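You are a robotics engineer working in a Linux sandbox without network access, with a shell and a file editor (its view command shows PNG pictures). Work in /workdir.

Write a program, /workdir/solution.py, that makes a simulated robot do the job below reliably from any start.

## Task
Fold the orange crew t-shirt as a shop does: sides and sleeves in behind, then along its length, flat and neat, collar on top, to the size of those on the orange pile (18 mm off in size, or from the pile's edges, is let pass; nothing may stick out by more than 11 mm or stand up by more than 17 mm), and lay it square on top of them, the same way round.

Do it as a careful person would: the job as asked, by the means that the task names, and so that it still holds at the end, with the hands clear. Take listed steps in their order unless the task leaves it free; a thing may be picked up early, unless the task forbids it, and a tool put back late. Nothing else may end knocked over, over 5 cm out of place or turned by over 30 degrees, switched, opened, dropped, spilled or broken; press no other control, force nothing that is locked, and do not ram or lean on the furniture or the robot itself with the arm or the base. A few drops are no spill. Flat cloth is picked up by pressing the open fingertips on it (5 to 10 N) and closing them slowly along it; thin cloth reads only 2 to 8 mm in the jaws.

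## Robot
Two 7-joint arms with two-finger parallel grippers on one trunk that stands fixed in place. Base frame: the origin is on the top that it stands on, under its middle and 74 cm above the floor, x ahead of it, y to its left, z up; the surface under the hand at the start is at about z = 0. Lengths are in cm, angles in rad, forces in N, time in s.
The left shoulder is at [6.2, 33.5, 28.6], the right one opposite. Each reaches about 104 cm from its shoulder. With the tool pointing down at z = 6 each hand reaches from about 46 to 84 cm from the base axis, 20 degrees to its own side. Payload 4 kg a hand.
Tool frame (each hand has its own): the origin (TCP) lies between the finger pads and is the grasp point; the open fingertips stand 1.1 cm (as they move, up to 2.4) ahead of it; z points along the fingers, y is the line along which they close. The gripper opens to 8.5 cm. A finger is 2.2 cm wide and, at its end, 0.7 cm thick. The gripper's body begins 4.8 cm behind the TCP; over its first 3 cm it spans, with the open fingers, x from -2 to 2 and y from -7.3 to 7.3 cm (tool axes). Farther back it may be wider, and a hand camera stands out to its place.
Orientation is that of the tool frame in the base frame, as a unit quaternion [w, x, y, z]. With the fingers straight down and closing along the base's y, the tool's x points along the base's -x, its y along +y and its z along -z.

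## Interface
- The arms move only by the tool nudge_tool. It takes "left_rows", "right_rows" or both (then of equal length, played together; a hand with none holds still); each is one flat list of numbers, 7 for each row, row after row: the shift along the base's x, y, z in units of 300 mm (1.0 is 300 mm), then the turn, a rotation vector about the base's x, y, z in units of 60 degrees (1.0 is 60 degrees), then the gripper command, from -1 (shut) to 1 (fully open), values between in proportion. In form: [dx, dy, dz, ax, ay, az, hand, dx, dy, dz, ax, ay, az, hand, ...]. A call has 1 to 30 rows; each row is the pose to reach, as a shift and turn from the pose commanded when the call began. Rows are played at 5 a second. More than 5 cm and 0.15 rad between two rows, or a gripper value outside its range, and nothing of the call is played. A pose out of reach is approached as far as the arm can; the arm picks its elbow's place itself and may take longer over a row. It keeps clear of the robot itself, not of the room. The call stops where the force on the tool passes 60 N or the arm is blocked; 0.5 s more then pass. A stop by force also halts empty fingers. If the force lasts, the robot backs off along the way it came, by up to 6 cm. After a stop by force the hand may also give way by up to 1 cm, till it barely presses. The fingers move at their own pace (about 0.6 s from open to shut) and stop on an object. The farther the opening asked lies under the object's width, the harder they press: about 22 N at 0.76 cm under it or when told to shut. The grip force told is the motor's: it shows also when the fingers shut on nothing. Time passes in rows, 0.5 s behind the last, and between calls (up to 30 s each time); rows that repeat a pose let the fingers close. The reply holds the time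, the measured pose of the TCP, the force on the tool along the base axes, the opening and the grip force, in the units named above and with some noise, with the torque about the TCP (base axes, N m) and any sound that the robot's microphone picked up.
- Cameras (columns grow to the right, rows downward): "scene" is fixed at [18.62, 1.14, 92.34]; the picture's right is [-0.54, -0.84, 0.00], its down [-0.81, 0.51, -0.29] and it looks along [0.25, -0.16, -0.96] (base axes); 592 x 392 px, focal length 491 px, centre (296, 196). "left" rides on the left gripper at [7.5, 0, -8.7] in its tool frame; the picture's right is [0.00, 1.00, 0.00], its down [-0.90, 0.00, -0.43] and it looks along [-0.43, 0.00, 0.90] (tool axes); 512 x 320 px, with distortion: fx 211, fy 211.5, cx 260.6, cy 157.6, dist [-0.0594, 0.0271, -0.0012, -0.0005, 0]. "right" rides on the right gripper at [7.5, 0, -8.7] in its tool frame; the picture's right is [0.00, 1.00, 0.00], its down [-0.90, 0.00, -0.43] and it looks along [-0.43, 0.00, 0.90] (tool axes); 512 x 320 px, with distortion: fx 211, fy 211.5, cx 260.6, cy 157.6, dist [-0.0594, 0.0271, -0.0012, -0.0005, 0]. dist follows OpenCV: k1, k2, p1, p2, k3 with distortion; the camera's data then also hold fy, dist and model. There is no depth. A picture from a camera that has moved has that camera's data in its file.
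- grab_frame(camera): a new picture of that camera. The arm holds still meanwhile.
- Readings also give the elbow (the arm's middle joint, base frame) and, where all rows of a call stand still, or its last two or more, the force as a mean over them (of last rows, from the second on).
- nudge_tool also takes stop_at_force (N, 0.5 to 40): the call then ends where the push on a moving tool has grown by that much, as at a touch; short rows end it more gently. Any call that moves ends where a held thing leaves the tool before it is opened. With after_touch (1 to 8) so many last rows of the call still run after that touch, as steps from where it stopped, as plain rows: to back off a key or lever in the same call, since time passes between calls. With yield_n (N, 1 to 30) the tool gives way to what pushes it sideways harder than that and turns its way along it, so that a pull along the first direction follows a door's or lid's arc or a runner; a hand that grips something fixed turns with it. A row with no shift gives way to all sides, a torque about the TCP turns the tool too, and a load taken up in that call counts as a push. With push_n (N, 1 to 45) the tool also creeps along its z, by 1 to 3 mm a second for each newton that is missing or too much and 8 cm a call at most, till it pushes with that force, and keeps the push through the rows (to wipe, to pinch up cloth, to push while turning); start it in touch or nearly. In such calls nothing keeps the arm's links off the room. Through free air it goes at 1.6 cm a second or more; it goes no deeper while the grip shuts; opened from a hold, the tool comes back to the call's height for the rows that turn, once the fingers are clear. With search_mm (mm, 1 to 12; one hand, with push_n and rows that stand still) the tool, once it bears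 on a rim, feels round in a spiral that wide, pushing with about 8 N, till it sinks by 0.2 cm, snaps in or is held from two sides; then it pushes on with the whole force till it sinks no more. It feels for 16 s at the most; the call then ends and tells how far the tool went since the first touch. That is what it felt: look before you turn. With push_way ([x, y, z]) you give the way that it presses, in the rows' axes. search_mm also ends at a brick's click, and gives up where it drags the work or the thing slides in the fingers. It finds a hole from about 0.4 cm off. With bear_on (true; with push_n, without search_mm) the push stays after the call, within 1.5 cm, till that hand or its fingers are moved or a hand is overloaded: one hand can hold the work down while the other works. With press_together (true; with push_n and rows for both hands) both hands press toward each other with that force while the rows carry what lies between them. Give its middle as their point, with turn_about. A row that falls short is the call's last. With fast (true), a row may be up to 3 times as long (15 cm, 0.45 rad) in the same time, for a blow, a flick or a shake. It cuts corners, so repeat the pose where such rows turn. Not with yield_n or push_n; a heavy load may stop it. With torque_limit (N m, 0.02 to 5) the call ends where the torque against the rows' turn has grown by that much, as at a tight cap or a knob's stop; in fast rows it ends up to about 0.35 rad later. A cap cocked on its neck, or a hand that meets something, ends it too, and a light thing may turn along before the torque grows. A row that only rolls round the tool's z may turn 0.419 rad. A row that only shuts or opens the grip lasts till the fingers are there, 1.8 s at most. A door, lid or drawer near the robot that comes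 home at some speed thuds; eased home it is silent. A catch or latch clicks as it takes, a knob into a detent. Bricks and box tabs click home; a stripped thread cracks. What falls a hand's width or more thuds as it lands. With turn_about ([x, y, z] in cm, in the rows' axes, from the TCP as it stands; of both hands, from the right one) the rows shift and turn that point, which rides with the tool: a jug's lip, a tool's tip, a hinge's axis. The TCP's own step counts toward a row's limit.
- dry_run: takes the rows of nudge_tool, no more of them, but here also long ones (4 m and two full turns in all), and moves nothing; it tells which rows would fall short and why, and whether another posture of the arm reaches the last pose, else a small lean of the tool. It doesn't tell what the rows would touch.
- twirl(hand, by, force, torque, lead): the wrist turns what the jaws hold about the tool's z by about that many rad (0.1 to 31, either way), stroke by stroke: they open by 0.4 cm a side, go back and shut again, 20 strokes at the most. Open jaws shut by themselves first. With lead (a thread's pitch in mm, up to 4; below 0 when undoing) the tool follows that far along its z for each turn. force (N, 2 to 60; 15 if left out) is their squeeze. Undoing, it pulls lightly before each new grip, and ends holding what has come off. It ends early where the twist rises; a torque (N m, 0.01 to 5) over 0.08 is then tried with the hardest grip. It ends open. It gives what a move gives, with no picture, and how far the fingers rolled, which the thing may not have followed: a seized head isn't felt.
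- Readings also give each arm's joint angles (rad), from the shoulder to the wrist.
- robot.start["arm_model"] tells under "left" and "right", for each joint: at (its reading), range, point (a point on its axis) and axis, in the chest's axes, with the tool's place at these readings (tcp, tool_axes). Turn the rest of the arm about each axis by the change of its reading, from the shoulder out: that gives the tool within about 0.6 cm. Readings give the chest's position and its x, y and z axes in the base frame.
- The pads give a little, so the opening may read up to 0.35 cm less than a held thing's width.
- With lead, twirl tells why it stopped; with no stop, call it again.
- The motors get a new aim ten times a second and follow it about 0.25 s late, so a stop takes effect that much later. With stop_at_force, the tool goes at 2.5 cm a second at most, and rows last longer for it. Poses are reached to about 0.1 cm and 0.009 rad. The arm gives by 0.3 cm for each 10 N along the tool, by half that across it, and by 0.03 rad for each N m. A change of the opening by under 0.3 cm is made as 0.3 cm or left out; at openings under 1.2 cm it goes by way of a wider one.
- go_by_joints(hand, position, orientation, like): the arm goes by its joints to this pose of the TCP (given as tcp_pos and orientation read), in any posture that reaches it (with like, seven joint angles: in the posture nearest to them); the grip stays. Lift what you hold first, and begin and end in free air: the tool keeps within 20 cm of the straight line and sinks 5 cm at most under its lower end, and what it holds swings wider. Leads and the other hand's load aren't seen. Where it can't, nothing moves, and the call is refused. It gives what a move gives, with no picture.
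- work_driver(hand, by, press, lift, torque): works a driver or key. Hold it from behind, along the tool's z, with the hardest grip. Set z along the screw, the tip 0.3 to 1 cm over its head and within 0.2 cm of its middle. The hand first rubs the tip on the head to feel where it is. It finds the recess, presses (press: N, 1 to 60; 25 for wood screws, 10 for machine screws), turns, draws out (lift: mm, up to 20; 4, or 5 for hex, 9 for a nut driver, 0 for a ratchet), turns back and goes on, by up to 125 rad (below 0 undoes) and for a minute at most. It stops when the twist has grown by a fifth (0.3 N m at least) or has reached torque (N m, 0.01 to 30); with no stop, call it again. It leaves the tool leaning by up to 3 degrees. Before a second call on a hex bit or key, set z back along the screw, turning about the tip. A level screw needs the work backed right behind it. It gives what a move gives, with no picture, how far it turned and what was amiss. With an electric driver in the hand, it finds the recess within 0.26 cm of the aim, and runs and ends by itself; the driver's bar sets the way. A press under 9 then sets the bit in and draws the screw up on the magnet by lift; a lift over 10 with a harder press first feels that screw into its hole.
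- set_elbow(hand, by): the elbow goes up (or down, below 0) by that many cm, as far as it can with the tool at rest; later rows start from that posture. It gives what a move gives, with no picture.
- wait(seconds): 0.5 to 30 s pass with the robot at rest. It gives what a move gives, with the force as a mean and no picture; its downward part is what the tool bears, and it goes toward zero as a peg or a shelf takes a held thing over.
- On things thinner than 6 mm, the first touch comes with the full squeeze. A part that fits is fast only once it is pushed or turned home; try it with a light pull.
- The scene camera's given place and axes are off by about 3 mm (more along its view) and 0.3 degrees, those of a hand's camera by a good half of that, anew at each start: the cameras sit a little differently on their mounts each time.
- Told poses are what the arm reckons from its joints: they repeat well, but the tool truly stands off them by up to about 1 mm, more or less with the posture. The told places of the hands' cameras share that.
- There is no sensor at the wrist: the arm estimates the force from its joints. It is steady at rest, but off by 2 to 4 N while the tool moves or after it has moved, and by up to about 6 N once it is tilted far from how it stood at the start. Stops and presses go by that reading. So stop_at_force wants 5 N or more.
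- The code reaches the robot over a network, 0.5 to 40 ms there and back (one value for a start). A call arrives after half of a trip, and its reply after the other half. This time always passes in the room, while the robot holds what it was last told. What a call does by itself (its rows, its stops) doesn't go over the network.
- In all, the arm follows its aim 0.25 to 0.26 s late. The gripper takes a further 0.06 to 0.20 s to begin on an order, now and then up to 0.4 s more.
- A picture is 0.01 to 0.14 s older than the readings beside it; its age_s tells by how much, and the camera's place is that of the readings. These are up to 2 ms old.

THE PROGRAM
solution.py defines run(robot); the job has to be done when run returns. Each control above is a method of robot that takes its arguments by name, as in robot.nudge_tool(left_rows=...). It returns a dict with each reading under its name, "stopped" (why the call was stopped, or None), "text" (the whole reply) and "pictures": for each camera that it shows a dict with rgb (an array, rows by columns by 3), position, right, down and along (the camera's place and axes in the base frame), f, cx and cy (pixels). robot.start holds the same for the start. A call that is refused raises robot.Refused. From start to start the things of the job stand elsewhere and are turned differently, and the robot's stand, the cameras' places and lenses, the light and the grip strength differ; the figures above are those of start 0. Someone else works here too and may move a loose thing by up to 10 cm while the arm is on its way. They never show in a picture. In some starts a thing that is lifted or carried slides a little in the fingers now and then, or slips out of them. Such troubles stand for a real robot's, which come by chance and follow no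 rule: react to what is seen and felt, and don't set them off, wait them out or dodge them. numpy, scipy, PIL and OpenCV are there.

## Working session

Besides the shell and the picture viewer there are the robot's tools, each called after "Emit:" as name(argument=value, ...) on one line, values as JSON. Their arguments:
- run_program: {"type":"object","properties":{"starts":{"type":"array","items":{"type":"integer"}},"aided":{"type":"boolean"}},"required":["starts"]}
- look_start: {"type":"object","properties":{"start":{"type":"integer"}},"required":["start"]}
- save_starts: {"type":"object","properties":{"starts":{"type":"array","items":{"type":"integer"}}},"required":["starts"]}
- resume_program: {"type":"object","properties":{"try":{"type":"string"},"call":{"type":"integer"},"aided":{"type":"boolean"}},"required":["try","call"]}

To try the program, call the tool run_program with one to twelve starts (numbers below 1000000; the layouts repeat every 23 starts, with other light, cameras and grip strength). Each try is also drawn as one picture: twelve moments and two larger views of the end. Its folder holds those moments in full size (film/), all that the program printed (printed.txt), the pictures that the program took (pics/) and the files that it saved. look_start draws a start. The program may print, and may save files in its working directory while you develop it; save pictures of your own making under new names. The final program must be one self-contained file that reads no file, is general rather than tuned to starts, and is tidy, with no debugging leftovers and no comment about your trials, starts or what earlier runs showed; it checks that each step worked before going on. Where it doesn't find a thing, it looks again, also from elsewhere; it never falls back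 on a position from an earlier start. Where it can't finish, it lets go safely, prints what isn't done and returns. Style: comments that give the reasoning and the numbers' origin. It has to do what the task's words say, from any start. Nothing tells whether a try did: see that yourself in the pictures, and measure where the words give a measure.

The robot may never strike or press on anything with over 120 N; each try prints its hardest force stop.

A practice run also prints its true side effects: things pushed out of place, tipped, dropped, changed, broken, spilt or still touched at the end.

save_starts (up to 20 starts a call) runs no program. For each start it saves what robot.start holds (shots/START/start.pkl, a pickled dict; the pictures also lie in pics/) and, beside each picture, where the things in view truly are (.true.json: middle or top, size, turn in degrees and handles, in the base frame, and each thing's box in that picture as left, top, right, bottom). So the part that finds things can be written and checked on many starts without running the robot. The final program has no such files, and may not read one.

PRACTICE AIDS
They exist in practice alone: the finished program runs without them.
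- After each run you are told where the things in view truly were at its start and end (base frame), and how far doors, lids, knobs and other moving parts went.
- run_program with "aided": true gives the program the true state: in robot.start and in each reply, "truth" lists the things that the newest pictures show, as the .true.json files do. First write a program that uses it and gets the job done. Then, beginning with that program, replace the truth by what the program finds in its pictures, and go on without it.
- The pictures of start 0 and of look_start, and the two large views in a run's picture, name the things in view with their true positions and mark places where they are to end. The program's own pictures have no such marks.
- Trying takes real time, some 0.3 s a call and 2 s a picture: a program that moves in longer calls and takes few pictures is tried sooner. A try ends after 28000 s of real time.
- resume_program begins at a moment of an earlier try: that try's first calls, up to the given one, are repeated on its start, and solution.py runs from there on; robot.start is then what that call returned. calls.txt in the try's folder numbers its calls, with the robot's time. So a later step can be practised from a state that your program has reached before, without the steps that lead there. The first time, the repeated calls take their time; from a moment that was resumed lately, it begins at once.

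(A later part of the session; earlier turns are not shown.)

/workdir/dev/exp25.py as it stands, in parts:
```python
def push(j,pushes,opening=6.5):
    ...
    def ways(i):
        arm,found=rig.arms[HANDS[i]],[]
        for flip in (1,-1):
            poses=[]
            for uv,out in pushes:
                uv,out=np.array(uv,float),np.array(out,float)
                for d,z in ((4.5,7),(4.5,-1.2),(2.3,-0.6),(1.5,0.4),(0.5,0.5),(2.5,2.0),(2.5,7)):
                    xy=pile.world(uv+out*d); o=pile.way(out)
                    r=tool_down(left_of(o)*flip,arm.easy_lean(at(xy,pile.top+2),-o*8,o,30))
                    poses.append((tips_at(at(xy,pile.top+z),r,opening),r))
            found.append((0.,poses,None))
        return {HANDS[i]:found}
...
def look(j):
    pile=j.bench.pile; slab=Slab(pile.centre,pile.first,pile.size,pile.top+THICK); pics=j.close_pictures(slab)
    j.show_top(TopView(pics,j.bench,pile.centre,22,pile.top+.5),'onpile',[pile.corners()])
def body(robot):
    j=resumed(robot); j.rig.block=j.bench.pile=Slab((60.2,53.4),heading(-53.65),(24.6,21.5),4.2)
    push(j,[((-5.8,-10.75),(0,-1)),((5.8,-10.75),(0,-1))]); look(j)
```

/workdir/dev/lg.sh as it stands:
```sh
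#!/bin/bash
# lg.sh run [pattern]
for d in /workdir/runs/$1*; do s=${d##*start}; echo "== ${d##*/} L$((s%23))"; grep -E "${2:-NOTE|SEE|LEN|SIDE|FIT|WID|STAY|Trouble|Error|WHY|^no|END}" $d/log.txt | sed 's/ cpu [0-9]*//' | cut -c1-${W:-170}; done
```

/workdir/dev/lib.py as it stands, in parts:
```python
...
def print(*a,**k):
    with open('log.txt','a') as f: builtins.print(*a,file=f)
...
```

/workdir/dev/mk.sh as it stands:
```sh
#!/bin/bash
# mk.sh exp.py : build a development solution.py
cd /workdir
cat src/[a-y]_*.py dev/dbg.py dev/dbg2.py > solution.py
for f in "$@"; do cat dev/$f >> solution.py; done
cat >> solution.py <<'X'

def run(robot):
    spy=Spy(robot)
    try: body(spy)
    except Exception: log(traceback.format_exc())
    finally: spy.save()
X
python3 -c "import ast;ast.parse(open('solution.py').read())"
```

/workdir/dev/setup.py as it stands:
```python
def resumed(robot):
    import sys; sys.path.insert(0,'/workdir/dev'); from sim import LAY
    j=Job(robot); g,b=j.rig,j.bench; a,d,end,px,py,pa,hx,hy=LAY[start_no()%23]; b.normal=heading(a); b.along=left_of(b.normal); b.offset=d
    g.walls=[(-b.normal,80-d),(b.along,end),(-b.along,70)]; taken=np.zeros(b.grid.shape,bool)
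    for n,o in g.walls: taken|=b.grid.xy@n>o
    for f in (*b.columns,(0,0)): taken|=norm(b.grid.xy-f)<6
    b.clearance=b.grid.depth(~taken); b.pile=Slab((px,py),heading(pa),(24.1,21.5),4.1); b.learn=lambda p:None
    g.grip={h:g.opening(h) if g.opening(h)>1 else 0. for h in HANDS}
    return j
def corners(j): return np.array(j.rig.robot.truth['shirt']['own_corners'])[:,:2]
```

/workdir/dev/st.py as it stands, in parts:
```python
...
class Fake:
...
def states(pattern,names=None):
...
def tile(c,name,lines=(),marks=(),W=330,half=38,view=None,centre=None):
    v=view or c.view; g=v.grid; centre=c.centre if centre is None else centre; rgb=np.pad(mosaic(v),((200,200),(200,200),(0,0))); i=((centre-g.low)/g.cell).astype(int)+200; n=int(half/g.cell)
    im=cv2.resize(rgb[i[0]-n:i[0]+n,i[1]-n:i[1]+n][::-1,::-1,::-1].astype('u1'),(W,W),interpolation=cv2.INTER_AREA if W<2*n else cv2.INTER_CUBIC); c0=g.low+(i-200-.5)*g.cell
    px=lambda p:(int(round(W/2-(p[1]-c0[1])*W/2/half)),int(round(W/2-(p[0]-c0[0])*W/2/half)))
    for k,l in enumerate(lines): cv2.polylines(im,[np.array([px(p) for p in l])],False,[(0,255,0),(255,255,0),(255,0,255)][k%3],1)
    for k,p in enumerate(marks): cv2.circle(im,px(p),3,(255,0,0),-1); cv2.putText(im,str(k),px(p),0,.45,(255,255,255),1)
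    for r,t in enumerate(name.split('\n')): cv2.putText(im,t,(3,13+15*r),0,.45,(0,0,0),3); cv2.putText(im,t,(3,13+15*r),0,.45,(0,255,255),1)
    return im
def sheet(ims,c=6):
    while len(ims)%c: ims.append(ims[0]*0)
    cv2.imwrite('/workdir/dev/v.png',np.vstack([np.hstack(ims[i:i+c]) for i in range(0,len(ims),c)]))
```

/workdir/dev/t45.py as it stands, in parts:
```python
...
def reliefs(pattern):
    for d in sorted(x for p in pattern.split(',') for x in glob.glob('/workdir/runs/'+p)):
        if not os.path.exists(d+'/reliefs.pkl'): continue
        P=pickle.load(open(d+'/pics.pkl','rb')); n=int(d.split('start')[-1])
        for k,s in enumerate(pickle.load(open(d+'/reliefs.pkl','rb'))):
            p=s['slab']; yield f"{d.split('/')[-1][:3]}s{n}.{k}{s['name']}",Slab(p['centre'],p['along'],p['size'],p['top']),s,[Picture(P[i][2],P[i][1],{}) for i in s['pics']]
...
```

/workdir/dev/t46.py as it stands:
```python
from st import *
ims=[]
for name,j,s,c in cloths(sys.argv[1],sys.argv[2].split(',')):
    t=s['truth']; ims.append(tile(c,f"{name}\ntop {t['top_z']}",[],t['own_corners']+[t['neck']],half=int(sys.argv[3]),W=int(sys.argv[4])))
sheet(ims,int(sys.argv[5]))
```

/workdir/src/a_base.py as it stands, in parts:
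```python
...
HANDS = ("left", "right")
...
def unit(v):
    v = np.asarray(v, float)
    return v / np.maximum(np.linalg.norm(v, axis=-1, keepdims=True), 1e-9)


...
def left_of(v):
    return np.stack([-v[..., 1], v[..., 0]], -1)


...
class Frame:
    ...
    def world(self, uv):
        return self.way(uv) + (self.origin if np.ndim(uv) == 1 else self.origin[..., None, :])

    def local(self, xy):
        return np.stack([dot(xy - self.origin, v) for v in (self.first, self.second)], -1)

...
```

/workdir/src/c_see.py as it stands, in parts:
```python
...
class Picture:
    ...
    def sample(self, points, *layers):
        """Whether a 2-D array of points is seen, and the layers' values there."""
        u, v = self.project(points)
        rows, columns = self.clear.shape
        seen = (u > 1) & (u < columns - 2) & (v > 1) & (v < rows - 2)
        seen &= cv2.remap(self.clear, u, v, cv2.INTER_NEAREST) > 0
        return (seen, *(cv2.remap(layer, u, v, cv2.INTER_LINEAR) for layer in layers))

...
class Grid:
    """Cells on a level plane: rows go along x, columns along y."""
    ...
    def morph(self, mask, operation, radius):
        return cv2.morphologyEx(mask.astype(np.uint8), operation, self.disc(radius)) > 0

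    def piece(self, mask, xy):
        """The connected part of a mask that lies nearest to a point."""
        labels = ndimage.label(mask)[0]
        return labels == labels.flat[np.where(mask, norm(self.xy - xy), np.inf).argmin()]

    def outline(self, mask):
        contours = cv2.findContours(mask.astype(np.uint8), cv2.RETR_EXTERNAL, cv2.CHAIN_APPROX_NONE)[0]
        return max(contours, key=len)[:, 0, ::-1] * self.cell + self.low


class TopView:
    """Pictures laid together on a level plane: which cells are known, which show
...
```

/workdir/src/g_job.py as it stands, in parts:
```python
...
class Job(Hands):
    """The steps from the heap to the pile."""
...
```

View /workdir/dev/v.png

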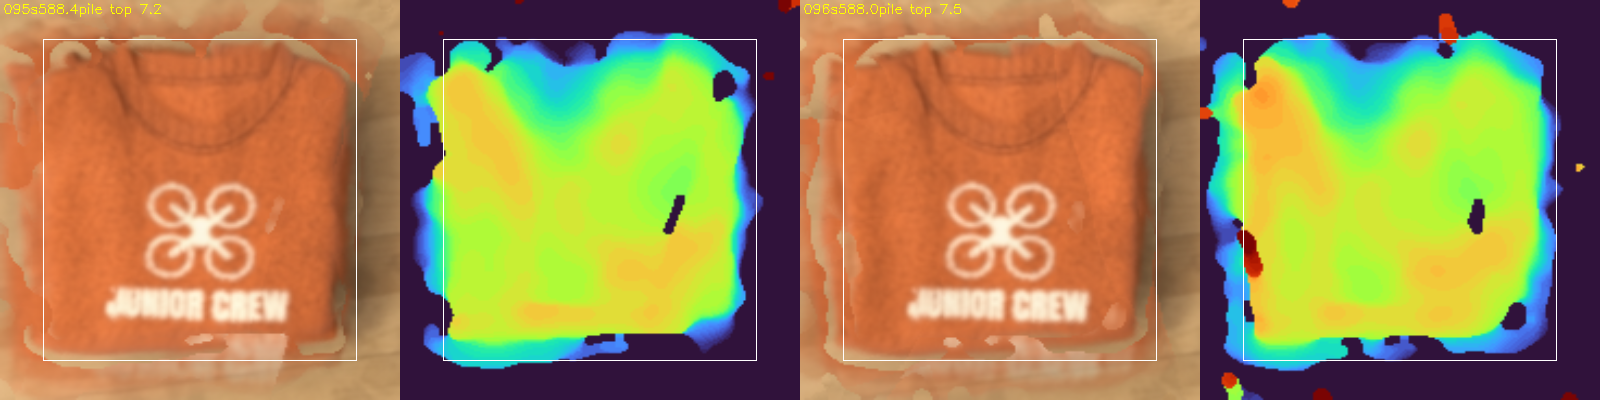

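```bash
cd /workdir; python3 - <<'E'
import sys; sys.path.insert(0,'dev'); from ed import *
sub('dev/exp25.py',"((4.5,7),(4.5,-1.2),(2.3,-0.6),(1.5,0.4),(0.5,0.5),(2.5,2.0),(2.5,7))","((4.5,7),(4.5,-1.8),(1.7,-1.5),(1.5,0.2),(-1.2,0.25),(2.5,1.0),(2.5,7))")
sub('dev/exp25.py',"    push(j,[((-5.8,-10.75),(0,-1)),((5.8,-10.75),(0,-1))]); look(j)","    look(j); push(j,[((-5.8,-10.75),(0,-1)),((5.8,-10.75),(0,-1)),((0,-10.75),(0,-1))]); look(j)")
E
dev/mk.sh setup.py exp25.py
```

```text
(no output)
```

Emit:
resume_program(try="095_start588", call=227, aided=true)

```text
start 588: the program ran to its end; ended at 483 s after 47 calls; force stops 0; side effects: none; picture: runs/097_start588/film.png
truly, at the start (base frame, cm): orange crew t-shirt middle [51.6, 23.3, 3.0], its own corners (two of the hem, then the upper outer ends) [[54.7, 15.9, 0.2], [54.5, 24.2, 0.5], [59.1, 27.7, 0.1], [47.9, 13.5, 0.1]], the middle of its top edge [47.4, 32.6, 0.9], 18% lying open; folded orange t-shirt middle [60.0, 53.3, 3.1], turned 38.0 degrees; folded orange t-shirt middle [59.6, 54.2, 1.0], turned 35.0 degrees
truly, at the end (base frame, cm): orange crew t-shirt middle [59.5, 52.4, 5.4], its own corners (two of the hem, then the upper outer ends) [[47.3, 58.1, 5.4], [54.4, 64.1, 4.6], [54.6, 54.6, 5.1], [56.9, 57.1, 4.8]], the middle of its top edge [53.8, 62.2, 5.1], 25% lying open; folded orange t-shirt middle [60.0, 53.3, 3.1], turned 38.0 degrees; folded orange t-shirt middle [59.6, 54.2, 1.0], turned 35.0 degrees
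```

```bash
cd /workdir; grep TRUTH runs/097*/log.txt; cd dev; cat > t50.py <<'E'
from t45 import *
ims=[]
for name,slab,s,pics in reliefs(sys.argv[1]):
    if len(sys.argv)>3 and not re.search(sys.argv[3],name): continue
    j=Job(Fake(0)); b=j.bench; b.normal=np.array([1.,0]); b.offset=200; b.along=left_of(b.normal); b.colours={h:(.2,.32) for h in HANDS}
    W=int(sys.argv[2]); g=Grid((-16,-16),(16,16),32/W); base=s['base']
    P=np.concatenate([slab.world(g.xy.reshape(-1,2)).reshape(*g.shape,2),np.full((*g.shape,1),base+.7)],-1)
    S=[p.sample(P,p.rgb) for p in pics]; w=[a*(unit(p.eye-P)[...,2])**200+1e-60 for (a,c),p in zip(S,pics)]
    im=(sum(x[...,None]*c for x,(a,c) in zip(w,S))/sum(w)[...,None]).astype('u1')[...,::-1].copy()
    px=lambda uv:tuple(int(round(x)) for x in (np.array(uv)[::-1]+16)/32*W)
    cv2.rectangle(im,px(-slab.size/2),px(slab.size/2),(255,255,255),1)
    v=TopView(pics,b,slab.centre,22,base+.7); rim=slab.local(v.grid.outline(v.grid.piece(v.grid.morph(v.cloth,cv2.MORPH_OPEN,.5),slab.centre)))
    cv2.polylines(im,[np.array([px(p) for p in rim])],True,(0,255,0),1)
    t=s['truth']['shirt']
    for p in t['corners']: cv2.circle(im,px(slab.local(np.array(p[:2]))),3,(255,0,0),-1)
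    cv2.putText(im,f"{name} top {t['top_z']}",(3,13),0,.45,(0,255,255),1); ims.append(im); print(name,(np.r_[-rim.min(0),rim.max(0)]-np.tile(slab.size/2,2)).round(1))
sheet(ims,min(4,len(ims)))
E
python3 t50.py '096*,097*,095_start589,095_start593,095_start588' 440 '^09[67]|589.[04]|593.[03]|588.0'
```

```text
TRUTH c [ 0.4 -1.4] top 7.2 corners [[9.8, 8.6], [-9.2, 10.1], [-10.6, -13.1], [11.2, -11.0]] own [[-11.6, -8.3], [-11.9, 2.0], [-4.3, -4.0], [-4.9, -0.6], [-10.8, 0.2]] pile moved [-0.  -0.2]
TRUTH c [ 0.4 -0.9] top 8.5 corners [[9.8, 8.6], [-9.2, 10.2], [-10.1, -11.8], [10.8, -9.9]] own [[-11.6, -7.1], [-12.0, 2.2], [-4.3, -3.5], [-4.9, -0.1], [-10.8, 0.6]] pile moved [-0.  -0.2]
095s588.0table [0.3 0.3 0.  0.2]
095s589.0table [0.2 0.2 0.3 0.1]
095s589.4pile [-0.1  1.8 -0.7  0.5]
095s593.0table [ 0.4 -0.3 -0.   0.4]
095s593.3pile [ 0.1  1.1 -0.7 -0.1]
096s588.0pile [-0.1  1.7 -0.3 -0.7]
097s588.0pile [-0.2  2.1 -0.3 -0.7]
097s588.1pile [-0.2  1.2 -0.3 -0.7]
```

View /workdir/dev/v.png

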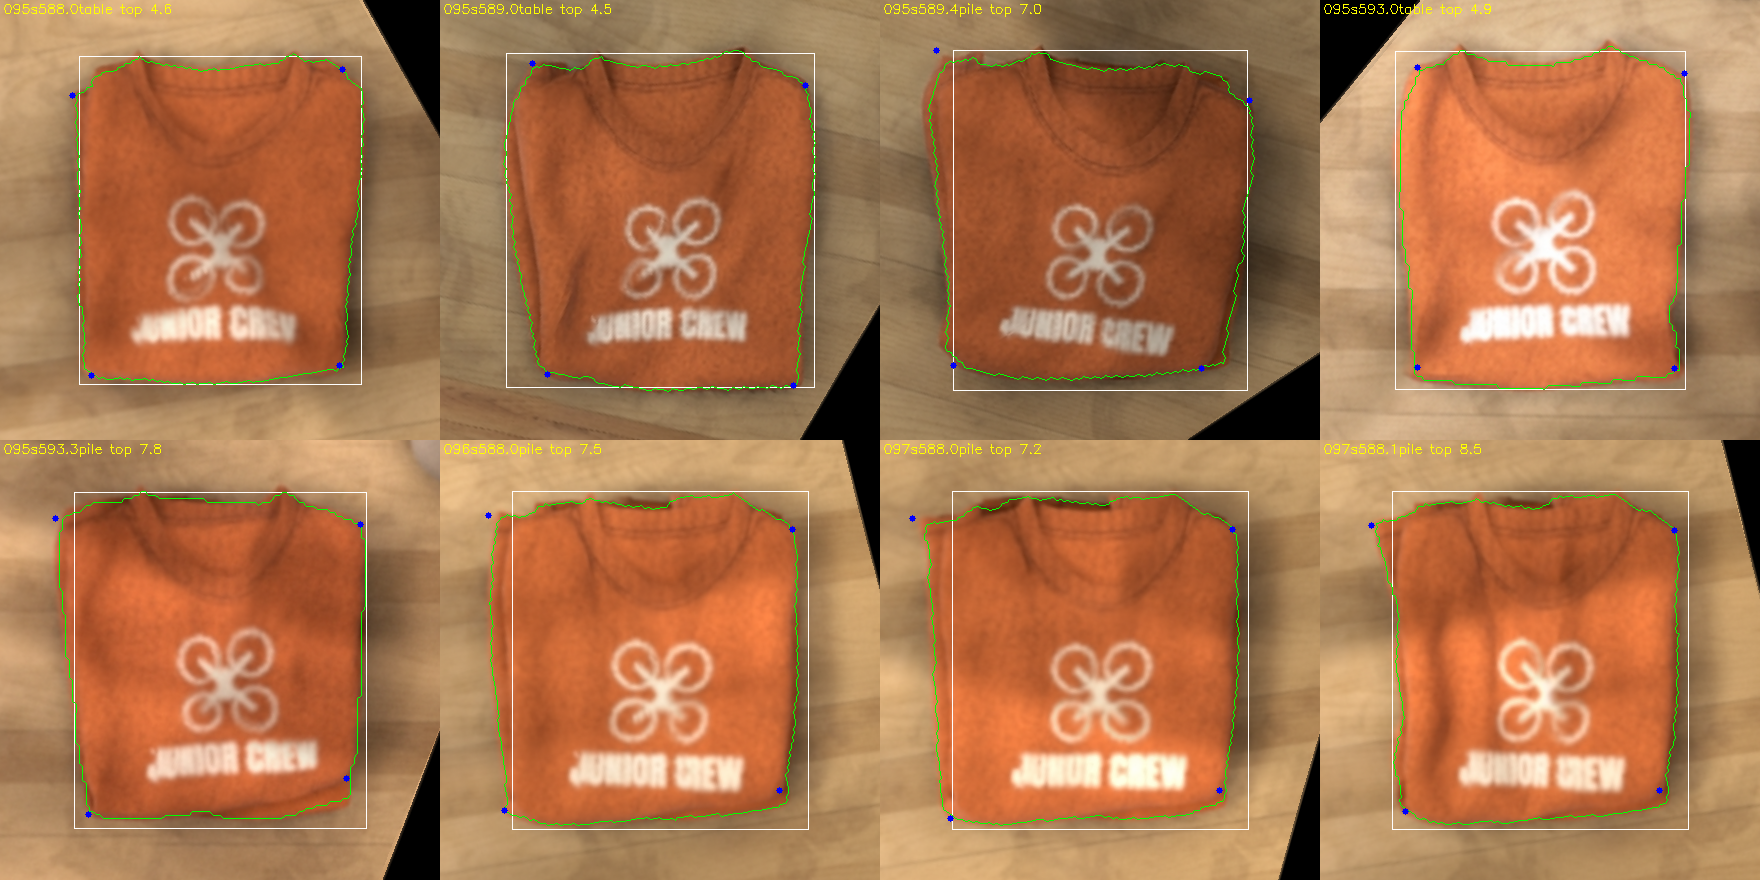

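```bash
cd /workdir; python3 - <<'E'
import json,glob,pickle,numpy as np
S=set()
for f in glob.glob('shots/*/pics/*.true.json'):
    d=json.load(open(f)); d=d if isinstance(d,list) else d.get('things',[])
    for t in d:
        if 'folded' in t['name']: S.add((tuple(t['size']),tuple(t['foot_top_z'])))
print(sorted(S))
C=[]
for f in glob.glob('runs/0[89]*/states.pkl'):
    s=pickle.load(open(f,'rb'))[-1]; C+=[v for v in s['colours'].values()]
C=np.array(C); print(np.percentile(C,[0,2,50,98,100],axis=0).round(2))
E
cd dev; export OMP_NUM_THREADS=1; python3 t46.py '095*' reopen,strip 34 270 7; for s in 581 590 593 595; do W=150 ./lg.sh 095_start$s 'NOTE (ready|choice|lay)|^SEE' | grep -A8 "SEE reopen"; done;  W=150 ./lg.sh 095_start590 'NOTE (ready|choice|lay|slide|stay)|^SEE' | grep -A8 "SEE strip area 935"
```

```text
[((21.5, 24.4, 2.1), (-0.2, 2.2)), ((21.5, 24.4, 2.1), (2.1, 4.1))]
[[0.11 0.22]
 [0.14 0.26]
 [0.21 0.33]
 [0.26 0.39]
 [0.28 0.4 ]]
SEE reopen area 1262 print 66 unseen 0.0 centre [ 24.3 -48.6]
NOTE ready 0.78 27.04 35.6 [15.1, 26.0]
NOTE ready 0.74 7.28 47.8 [0.1, 4.6]
NOTE choice 5.1 [[4.2, -66.6], [40.6, -63.4]]
NOTE choice 5.8 [[45.0, -44.2], [20.7, -21.8]]
NOTE lay ('right', 'left') [40.0, -16.0] -80 10 10 3.41 3.3 2.93
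SEE side area 770 print 0 unseen 0.0 centre [ 29.8 -18.6]
NOTE choice 3.0 [[43.0, -32.2], [37.2, 1.0]]
NOTE lay ('right', 'left') [22.0, -26.0] -70 -160 13 3.32 3.22 2.49
SEE reopen area 1110 print 50 unseen 0.0 centre [30.4 28.3]
NOTE ready 0.51 3.18 43.6 [3.1, 9.3]
NOTE ready 0.43 5.07 37.2 [9.5, 22.0]
NOTE choice 5.1 [[52.1, 20.3], [29.1, 50.6]]
NOTE lay ('right', 'left') [42.0, 34.0] -80 10 13 3.47 2.14 1.41
NOTE choice 5.4 [[25.2, 3.5], [52.1, 20.3]]
NOTE lay ('left', 'right') [20.0, 34.0] 120 -150 13 6.57 4.75 2.07
NOTE choice 5.5 [[25.2, 3.5], [12.5, 44.3]]
NOTE lay ('right', 'left') [24.0, 14.0] -90 180 13 3.04 2.41 1.62
SEE reopen area 1290 print 66 unseen 0.0 centre [ 39.6 -27.8]
NOTE ready 0.36 2.37 45.3 [-0.1, 9.5]
NOTE ready 0.23 1.32 43.1 [3.8, 17.7]
NOTE choice 5.8 [[18.6, -38.8], [52.5, -48.6]]
NOTE lay ('right',) [46.0, 0.0] 160 70 64 0.11 0.08 0.07
SEE lane area 724 print 0 unseen 0.0 centre [ 36.8 -23.9]
NOTE lay ('right',) [42.0, -60.0] 20 -70 64 0.21 0.15 0.1
SEE reopen area 1347 print 57 unseen 0.0 centre [39.7  9.7]
NOTE ready 0.34 34.88 39.3 [14.8, 32.2]
NOTE ready 0.93 6.38 46.9 [-1.0, 5.6]
NOTE choice 5.6 [[48.8, -2.0], [44.6, 36.0]]
NOTE lay ('right', 'left') [46.0, 30.0] -90 0 13 0.49 0.41 0.37
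NOTE choice 5.8 [[24.0, -9.0], [63.1, 8.3]]
SEE side area 1047 print 39 unseen 0.0 centre [34.  27.6]
NOTE choice 5.2 [[46.8, 12.9], [17.3, 41.1]]
NOTE lay ('right', 'left') [28.0, 22.0] -120 150 18 1.23 0.79 0.13
SEE strip area 935 print 62 unseen 0.0 centre [37.2  1.7]
NOTE ready 0.3 0.11 44.8 [2.0, 16.1]
NOTE ready 0.94 8.5 47.2 [-0.8, 3.9]
NOTE lay ('right', 'left') [40.0, -2.0] -130 -40 -6 2.74 2.46 2.31
SEE strip area 925 print 66 unseen 0.0 centre [33.   3.1]
NOTE stay None 2.54
NOTE slide ('right', 'left') [-8.9, -7.3] 30.26 3.34 2.96
SEE strip area 904 print 61 unseen 0.0 centre [24.4 -3.9]
NOTE stay 2.87 2.54
```

View /workdir/dev/v.png

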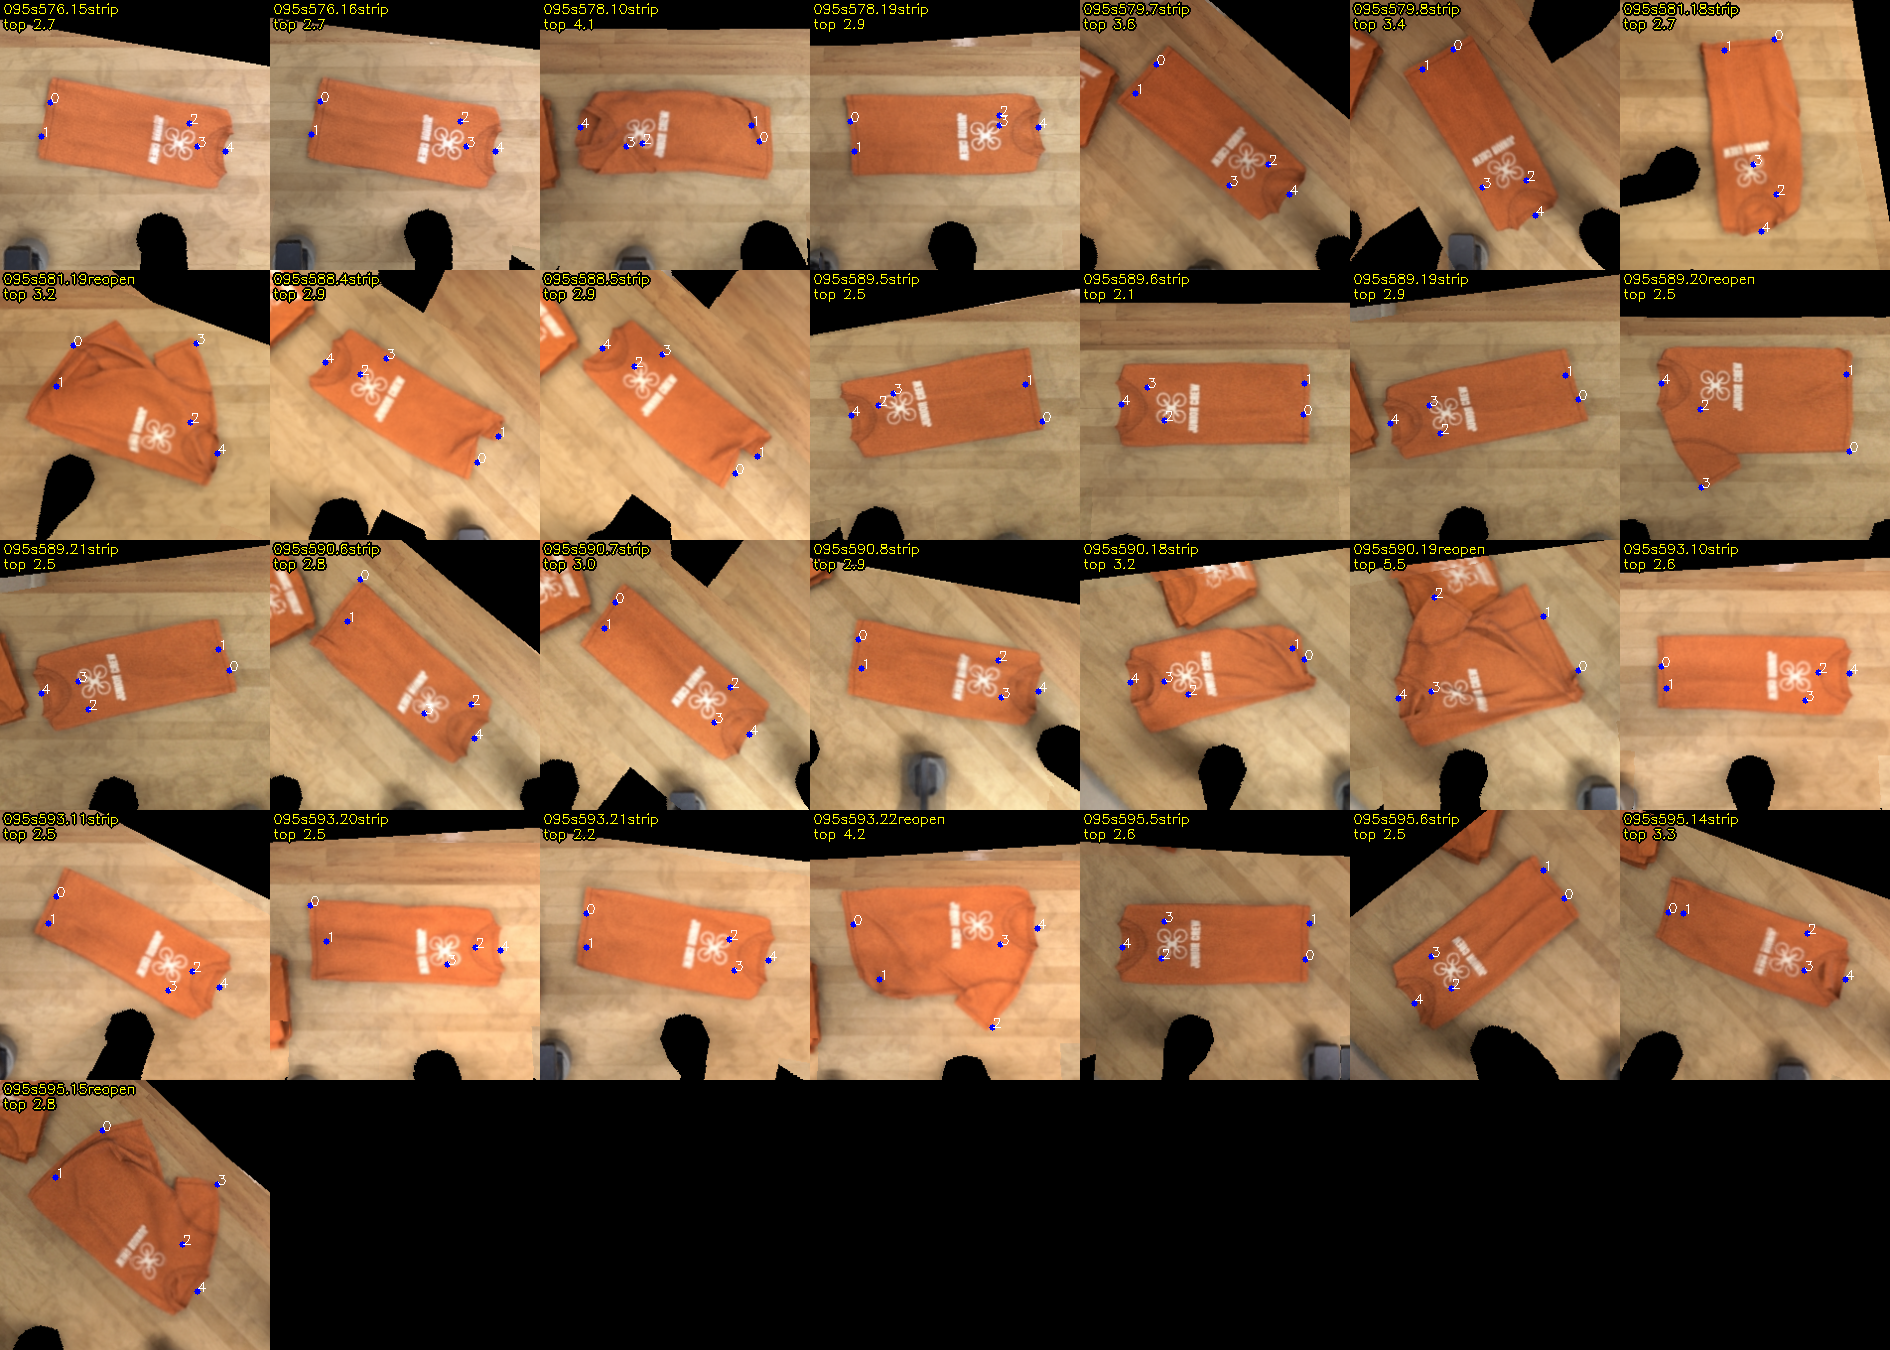

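```bash
cd /workdir/dev; export OMP_NUM_THREADS=1; python3 t46.py '095_start583,095_start596' lane,diag,side,unk 42 240 8; for s in 583 596; do W=110 ./lg.sh 095_start$s 'NOTE (lay)' ; done
```

```text
== 095_start583 L8
NOTE lay ('left',) [28.0, -20.0] 0 -90 64 0.34 0.24 0.19
NOTE lay ('left',) [26.0, -10.0] 0 -90 64 0.35 0.28 0.25
NOTE lay ('right',) [26.0, 28.0] 180 90 64 0.2 0.17 0.16
NOTE lay ('left',) [28.0, -32.0] 0 -90 64 0.2 0.17 0.16
NOTE lay ('right',) [26.0, 28.0] 180 90 64 0.2 0.17 0.16
NOTE lay ('left',) [28.0, -32.0] 0 -90 64 0.18 0.16 0.16
NOTE lay ('left',) [28.0, -32.0] 0 -90 64 0.19 0.17 0.16
NOTE lay ('left',) [28.0, -32.0] 0 -90 64 0.19 0.17 0.16
NOTE lay ('left',) [28.0, -32.0] 0 -90 64 0.19 0.17 0.16
NOTE lay ('left', 'right') [36.0, 22.0] 90 0 24 3.7 3.49 3.32
NOTE lay ('left', 'right') [34.0, 0.0] 90 0 10 5.23 4.71 4.31
NOTE lay ('right', 'left') [34.0, 0.0] -90 0 10 4.51 4.12 3.79
NOTE lay ('left',) [28.0, -32.0] 0 -90 64 0.23 0.17 0.16
NOTE lay ('right',) [34.0, 34.0] 170 80 64 0.22 0.2 0.17
NOTE lay ('left',) [32.0, 48.0] 170 80 64 0.33 0.29 0.21
NOTE lay ('right',) [34.0, 34.0] 170 80 64 0.22 0.2 0.17
NOTE lay ('right', 'left') [16.0, 42.0] -70 -160 24 3.61 3.48 3.37
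NOTE lay ('right', 'left') [18.0, 28.0] -70 -160 13 5.56 5.05 3.51
NOTE lay ('right', 'left') [18.0, 28.0] -70 -160 13 5.55 5.04 3.51
NOTE lay ('right', 'left') [18.0, 28.0] -70 -160 13 5.66 5.05 3.51
NOTE lay ('right',) [36.0, -38.0] 10 -80 64 0.98 0.83 0.42
NOTE lay ('right',) [34.0, 34.0] 170 80 64 0.22 0.2 0.17
NOTE lay ('right',) [26.0, 40.0] 180 90 64 0.26 0.24 0.19
NOTE lay ('right',) [26.0, 40.0] 180 90 64 0.26 0.24 0.19
NOTE lay ('right',) [26.0, 40.0] 180 90 64 0.26 0.24 0.19
== 095_start596 L21
NOTE lay ('left',) [22.0, -6.0] 0 -90 64 0.58 0.48 0.47
NOTE lay ('right',) [22.0, 44.0] 180 90 64 0.85 0.75 0.62
NOTE lay ('left',) [22.0, -6.0] 0 -90 64 0.56 0.48 0.47
NOTE lay ('right',) [22.0, 44.0] 180 90 64 0.73 0.71 0.62
NOTE lay ('left',) [22.0, -6.0] 0 -90 64 0.56 0.48 0.47
NOTE lay ('right',) [22.0, 44.0] 180 90 64 1.08 0.83 0.62
NOTE lay ('right', 'left') [50.0, 2.0] -130 -40 29 3.52 3.29 3.09
NOTE lay ('right', 'left') [52.0, 10.0] -130 -40 18 4.14 3.37 2.96
NOTE lay ('left',) [30.0, -6.0] 10 -80 64 1.71 0.85 0.42
NOTE lay ('right',) [68.0, 22.0] 130 40 64 0.82 0.81 0.66
NOTE lay ('left',) [24.0, -22.0] 0 -90 64 0.4 0.37 0.36
NOTE lay ('left', 'right') [22.0, 6.0] 90 180 40 4.13 3.39 1.74
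NOTE lay ('right', 'left') [54.0, 14.0] -120 -30 18 4.7 3.99 3.23
NOTE lay ('right', 'left') [52.0, 6.0] -130 -40 18 7.04 5.03 3.12
NOTE lay ('right', 'left') [54.0, 14.0] -120 -30 18 8.2 6.98 3.23
NOTE lay ('right',) [68.0, 22.0] 130 40 64 2.26 1.29 0.66
NOTE lay ('left',) [24.0, -22.0] 0 -90 64 0.69 0.67 0.36
NOTE lay ('right',) [22.0, 54.0] 180 90 64 0.99 0.96 0.63
NOTE lay ('left',) [32.0, -6.0] 10 -80 64 0.86 0.81 0.49
NOTE lay ('left', 'right') [24.0, 8.0] 90 180 40 4.12 3.61 2.06
NOTE lay ('right', 'left') [22.0, 6.0] -80 -170 13 6.55 4.75 2.58
NOTE lay ('right', 'left') [52.0, 10.0] -130 -40 18 5.87 4.52 2.96
NOTE lay ('right', 'left') [52.0, 10.0] -130 -40 18 6.0 4.52 2.96
NOTE lay ('left',) [24.0, -22.0] 0 -90 64 0.71 0.67 0.36
```

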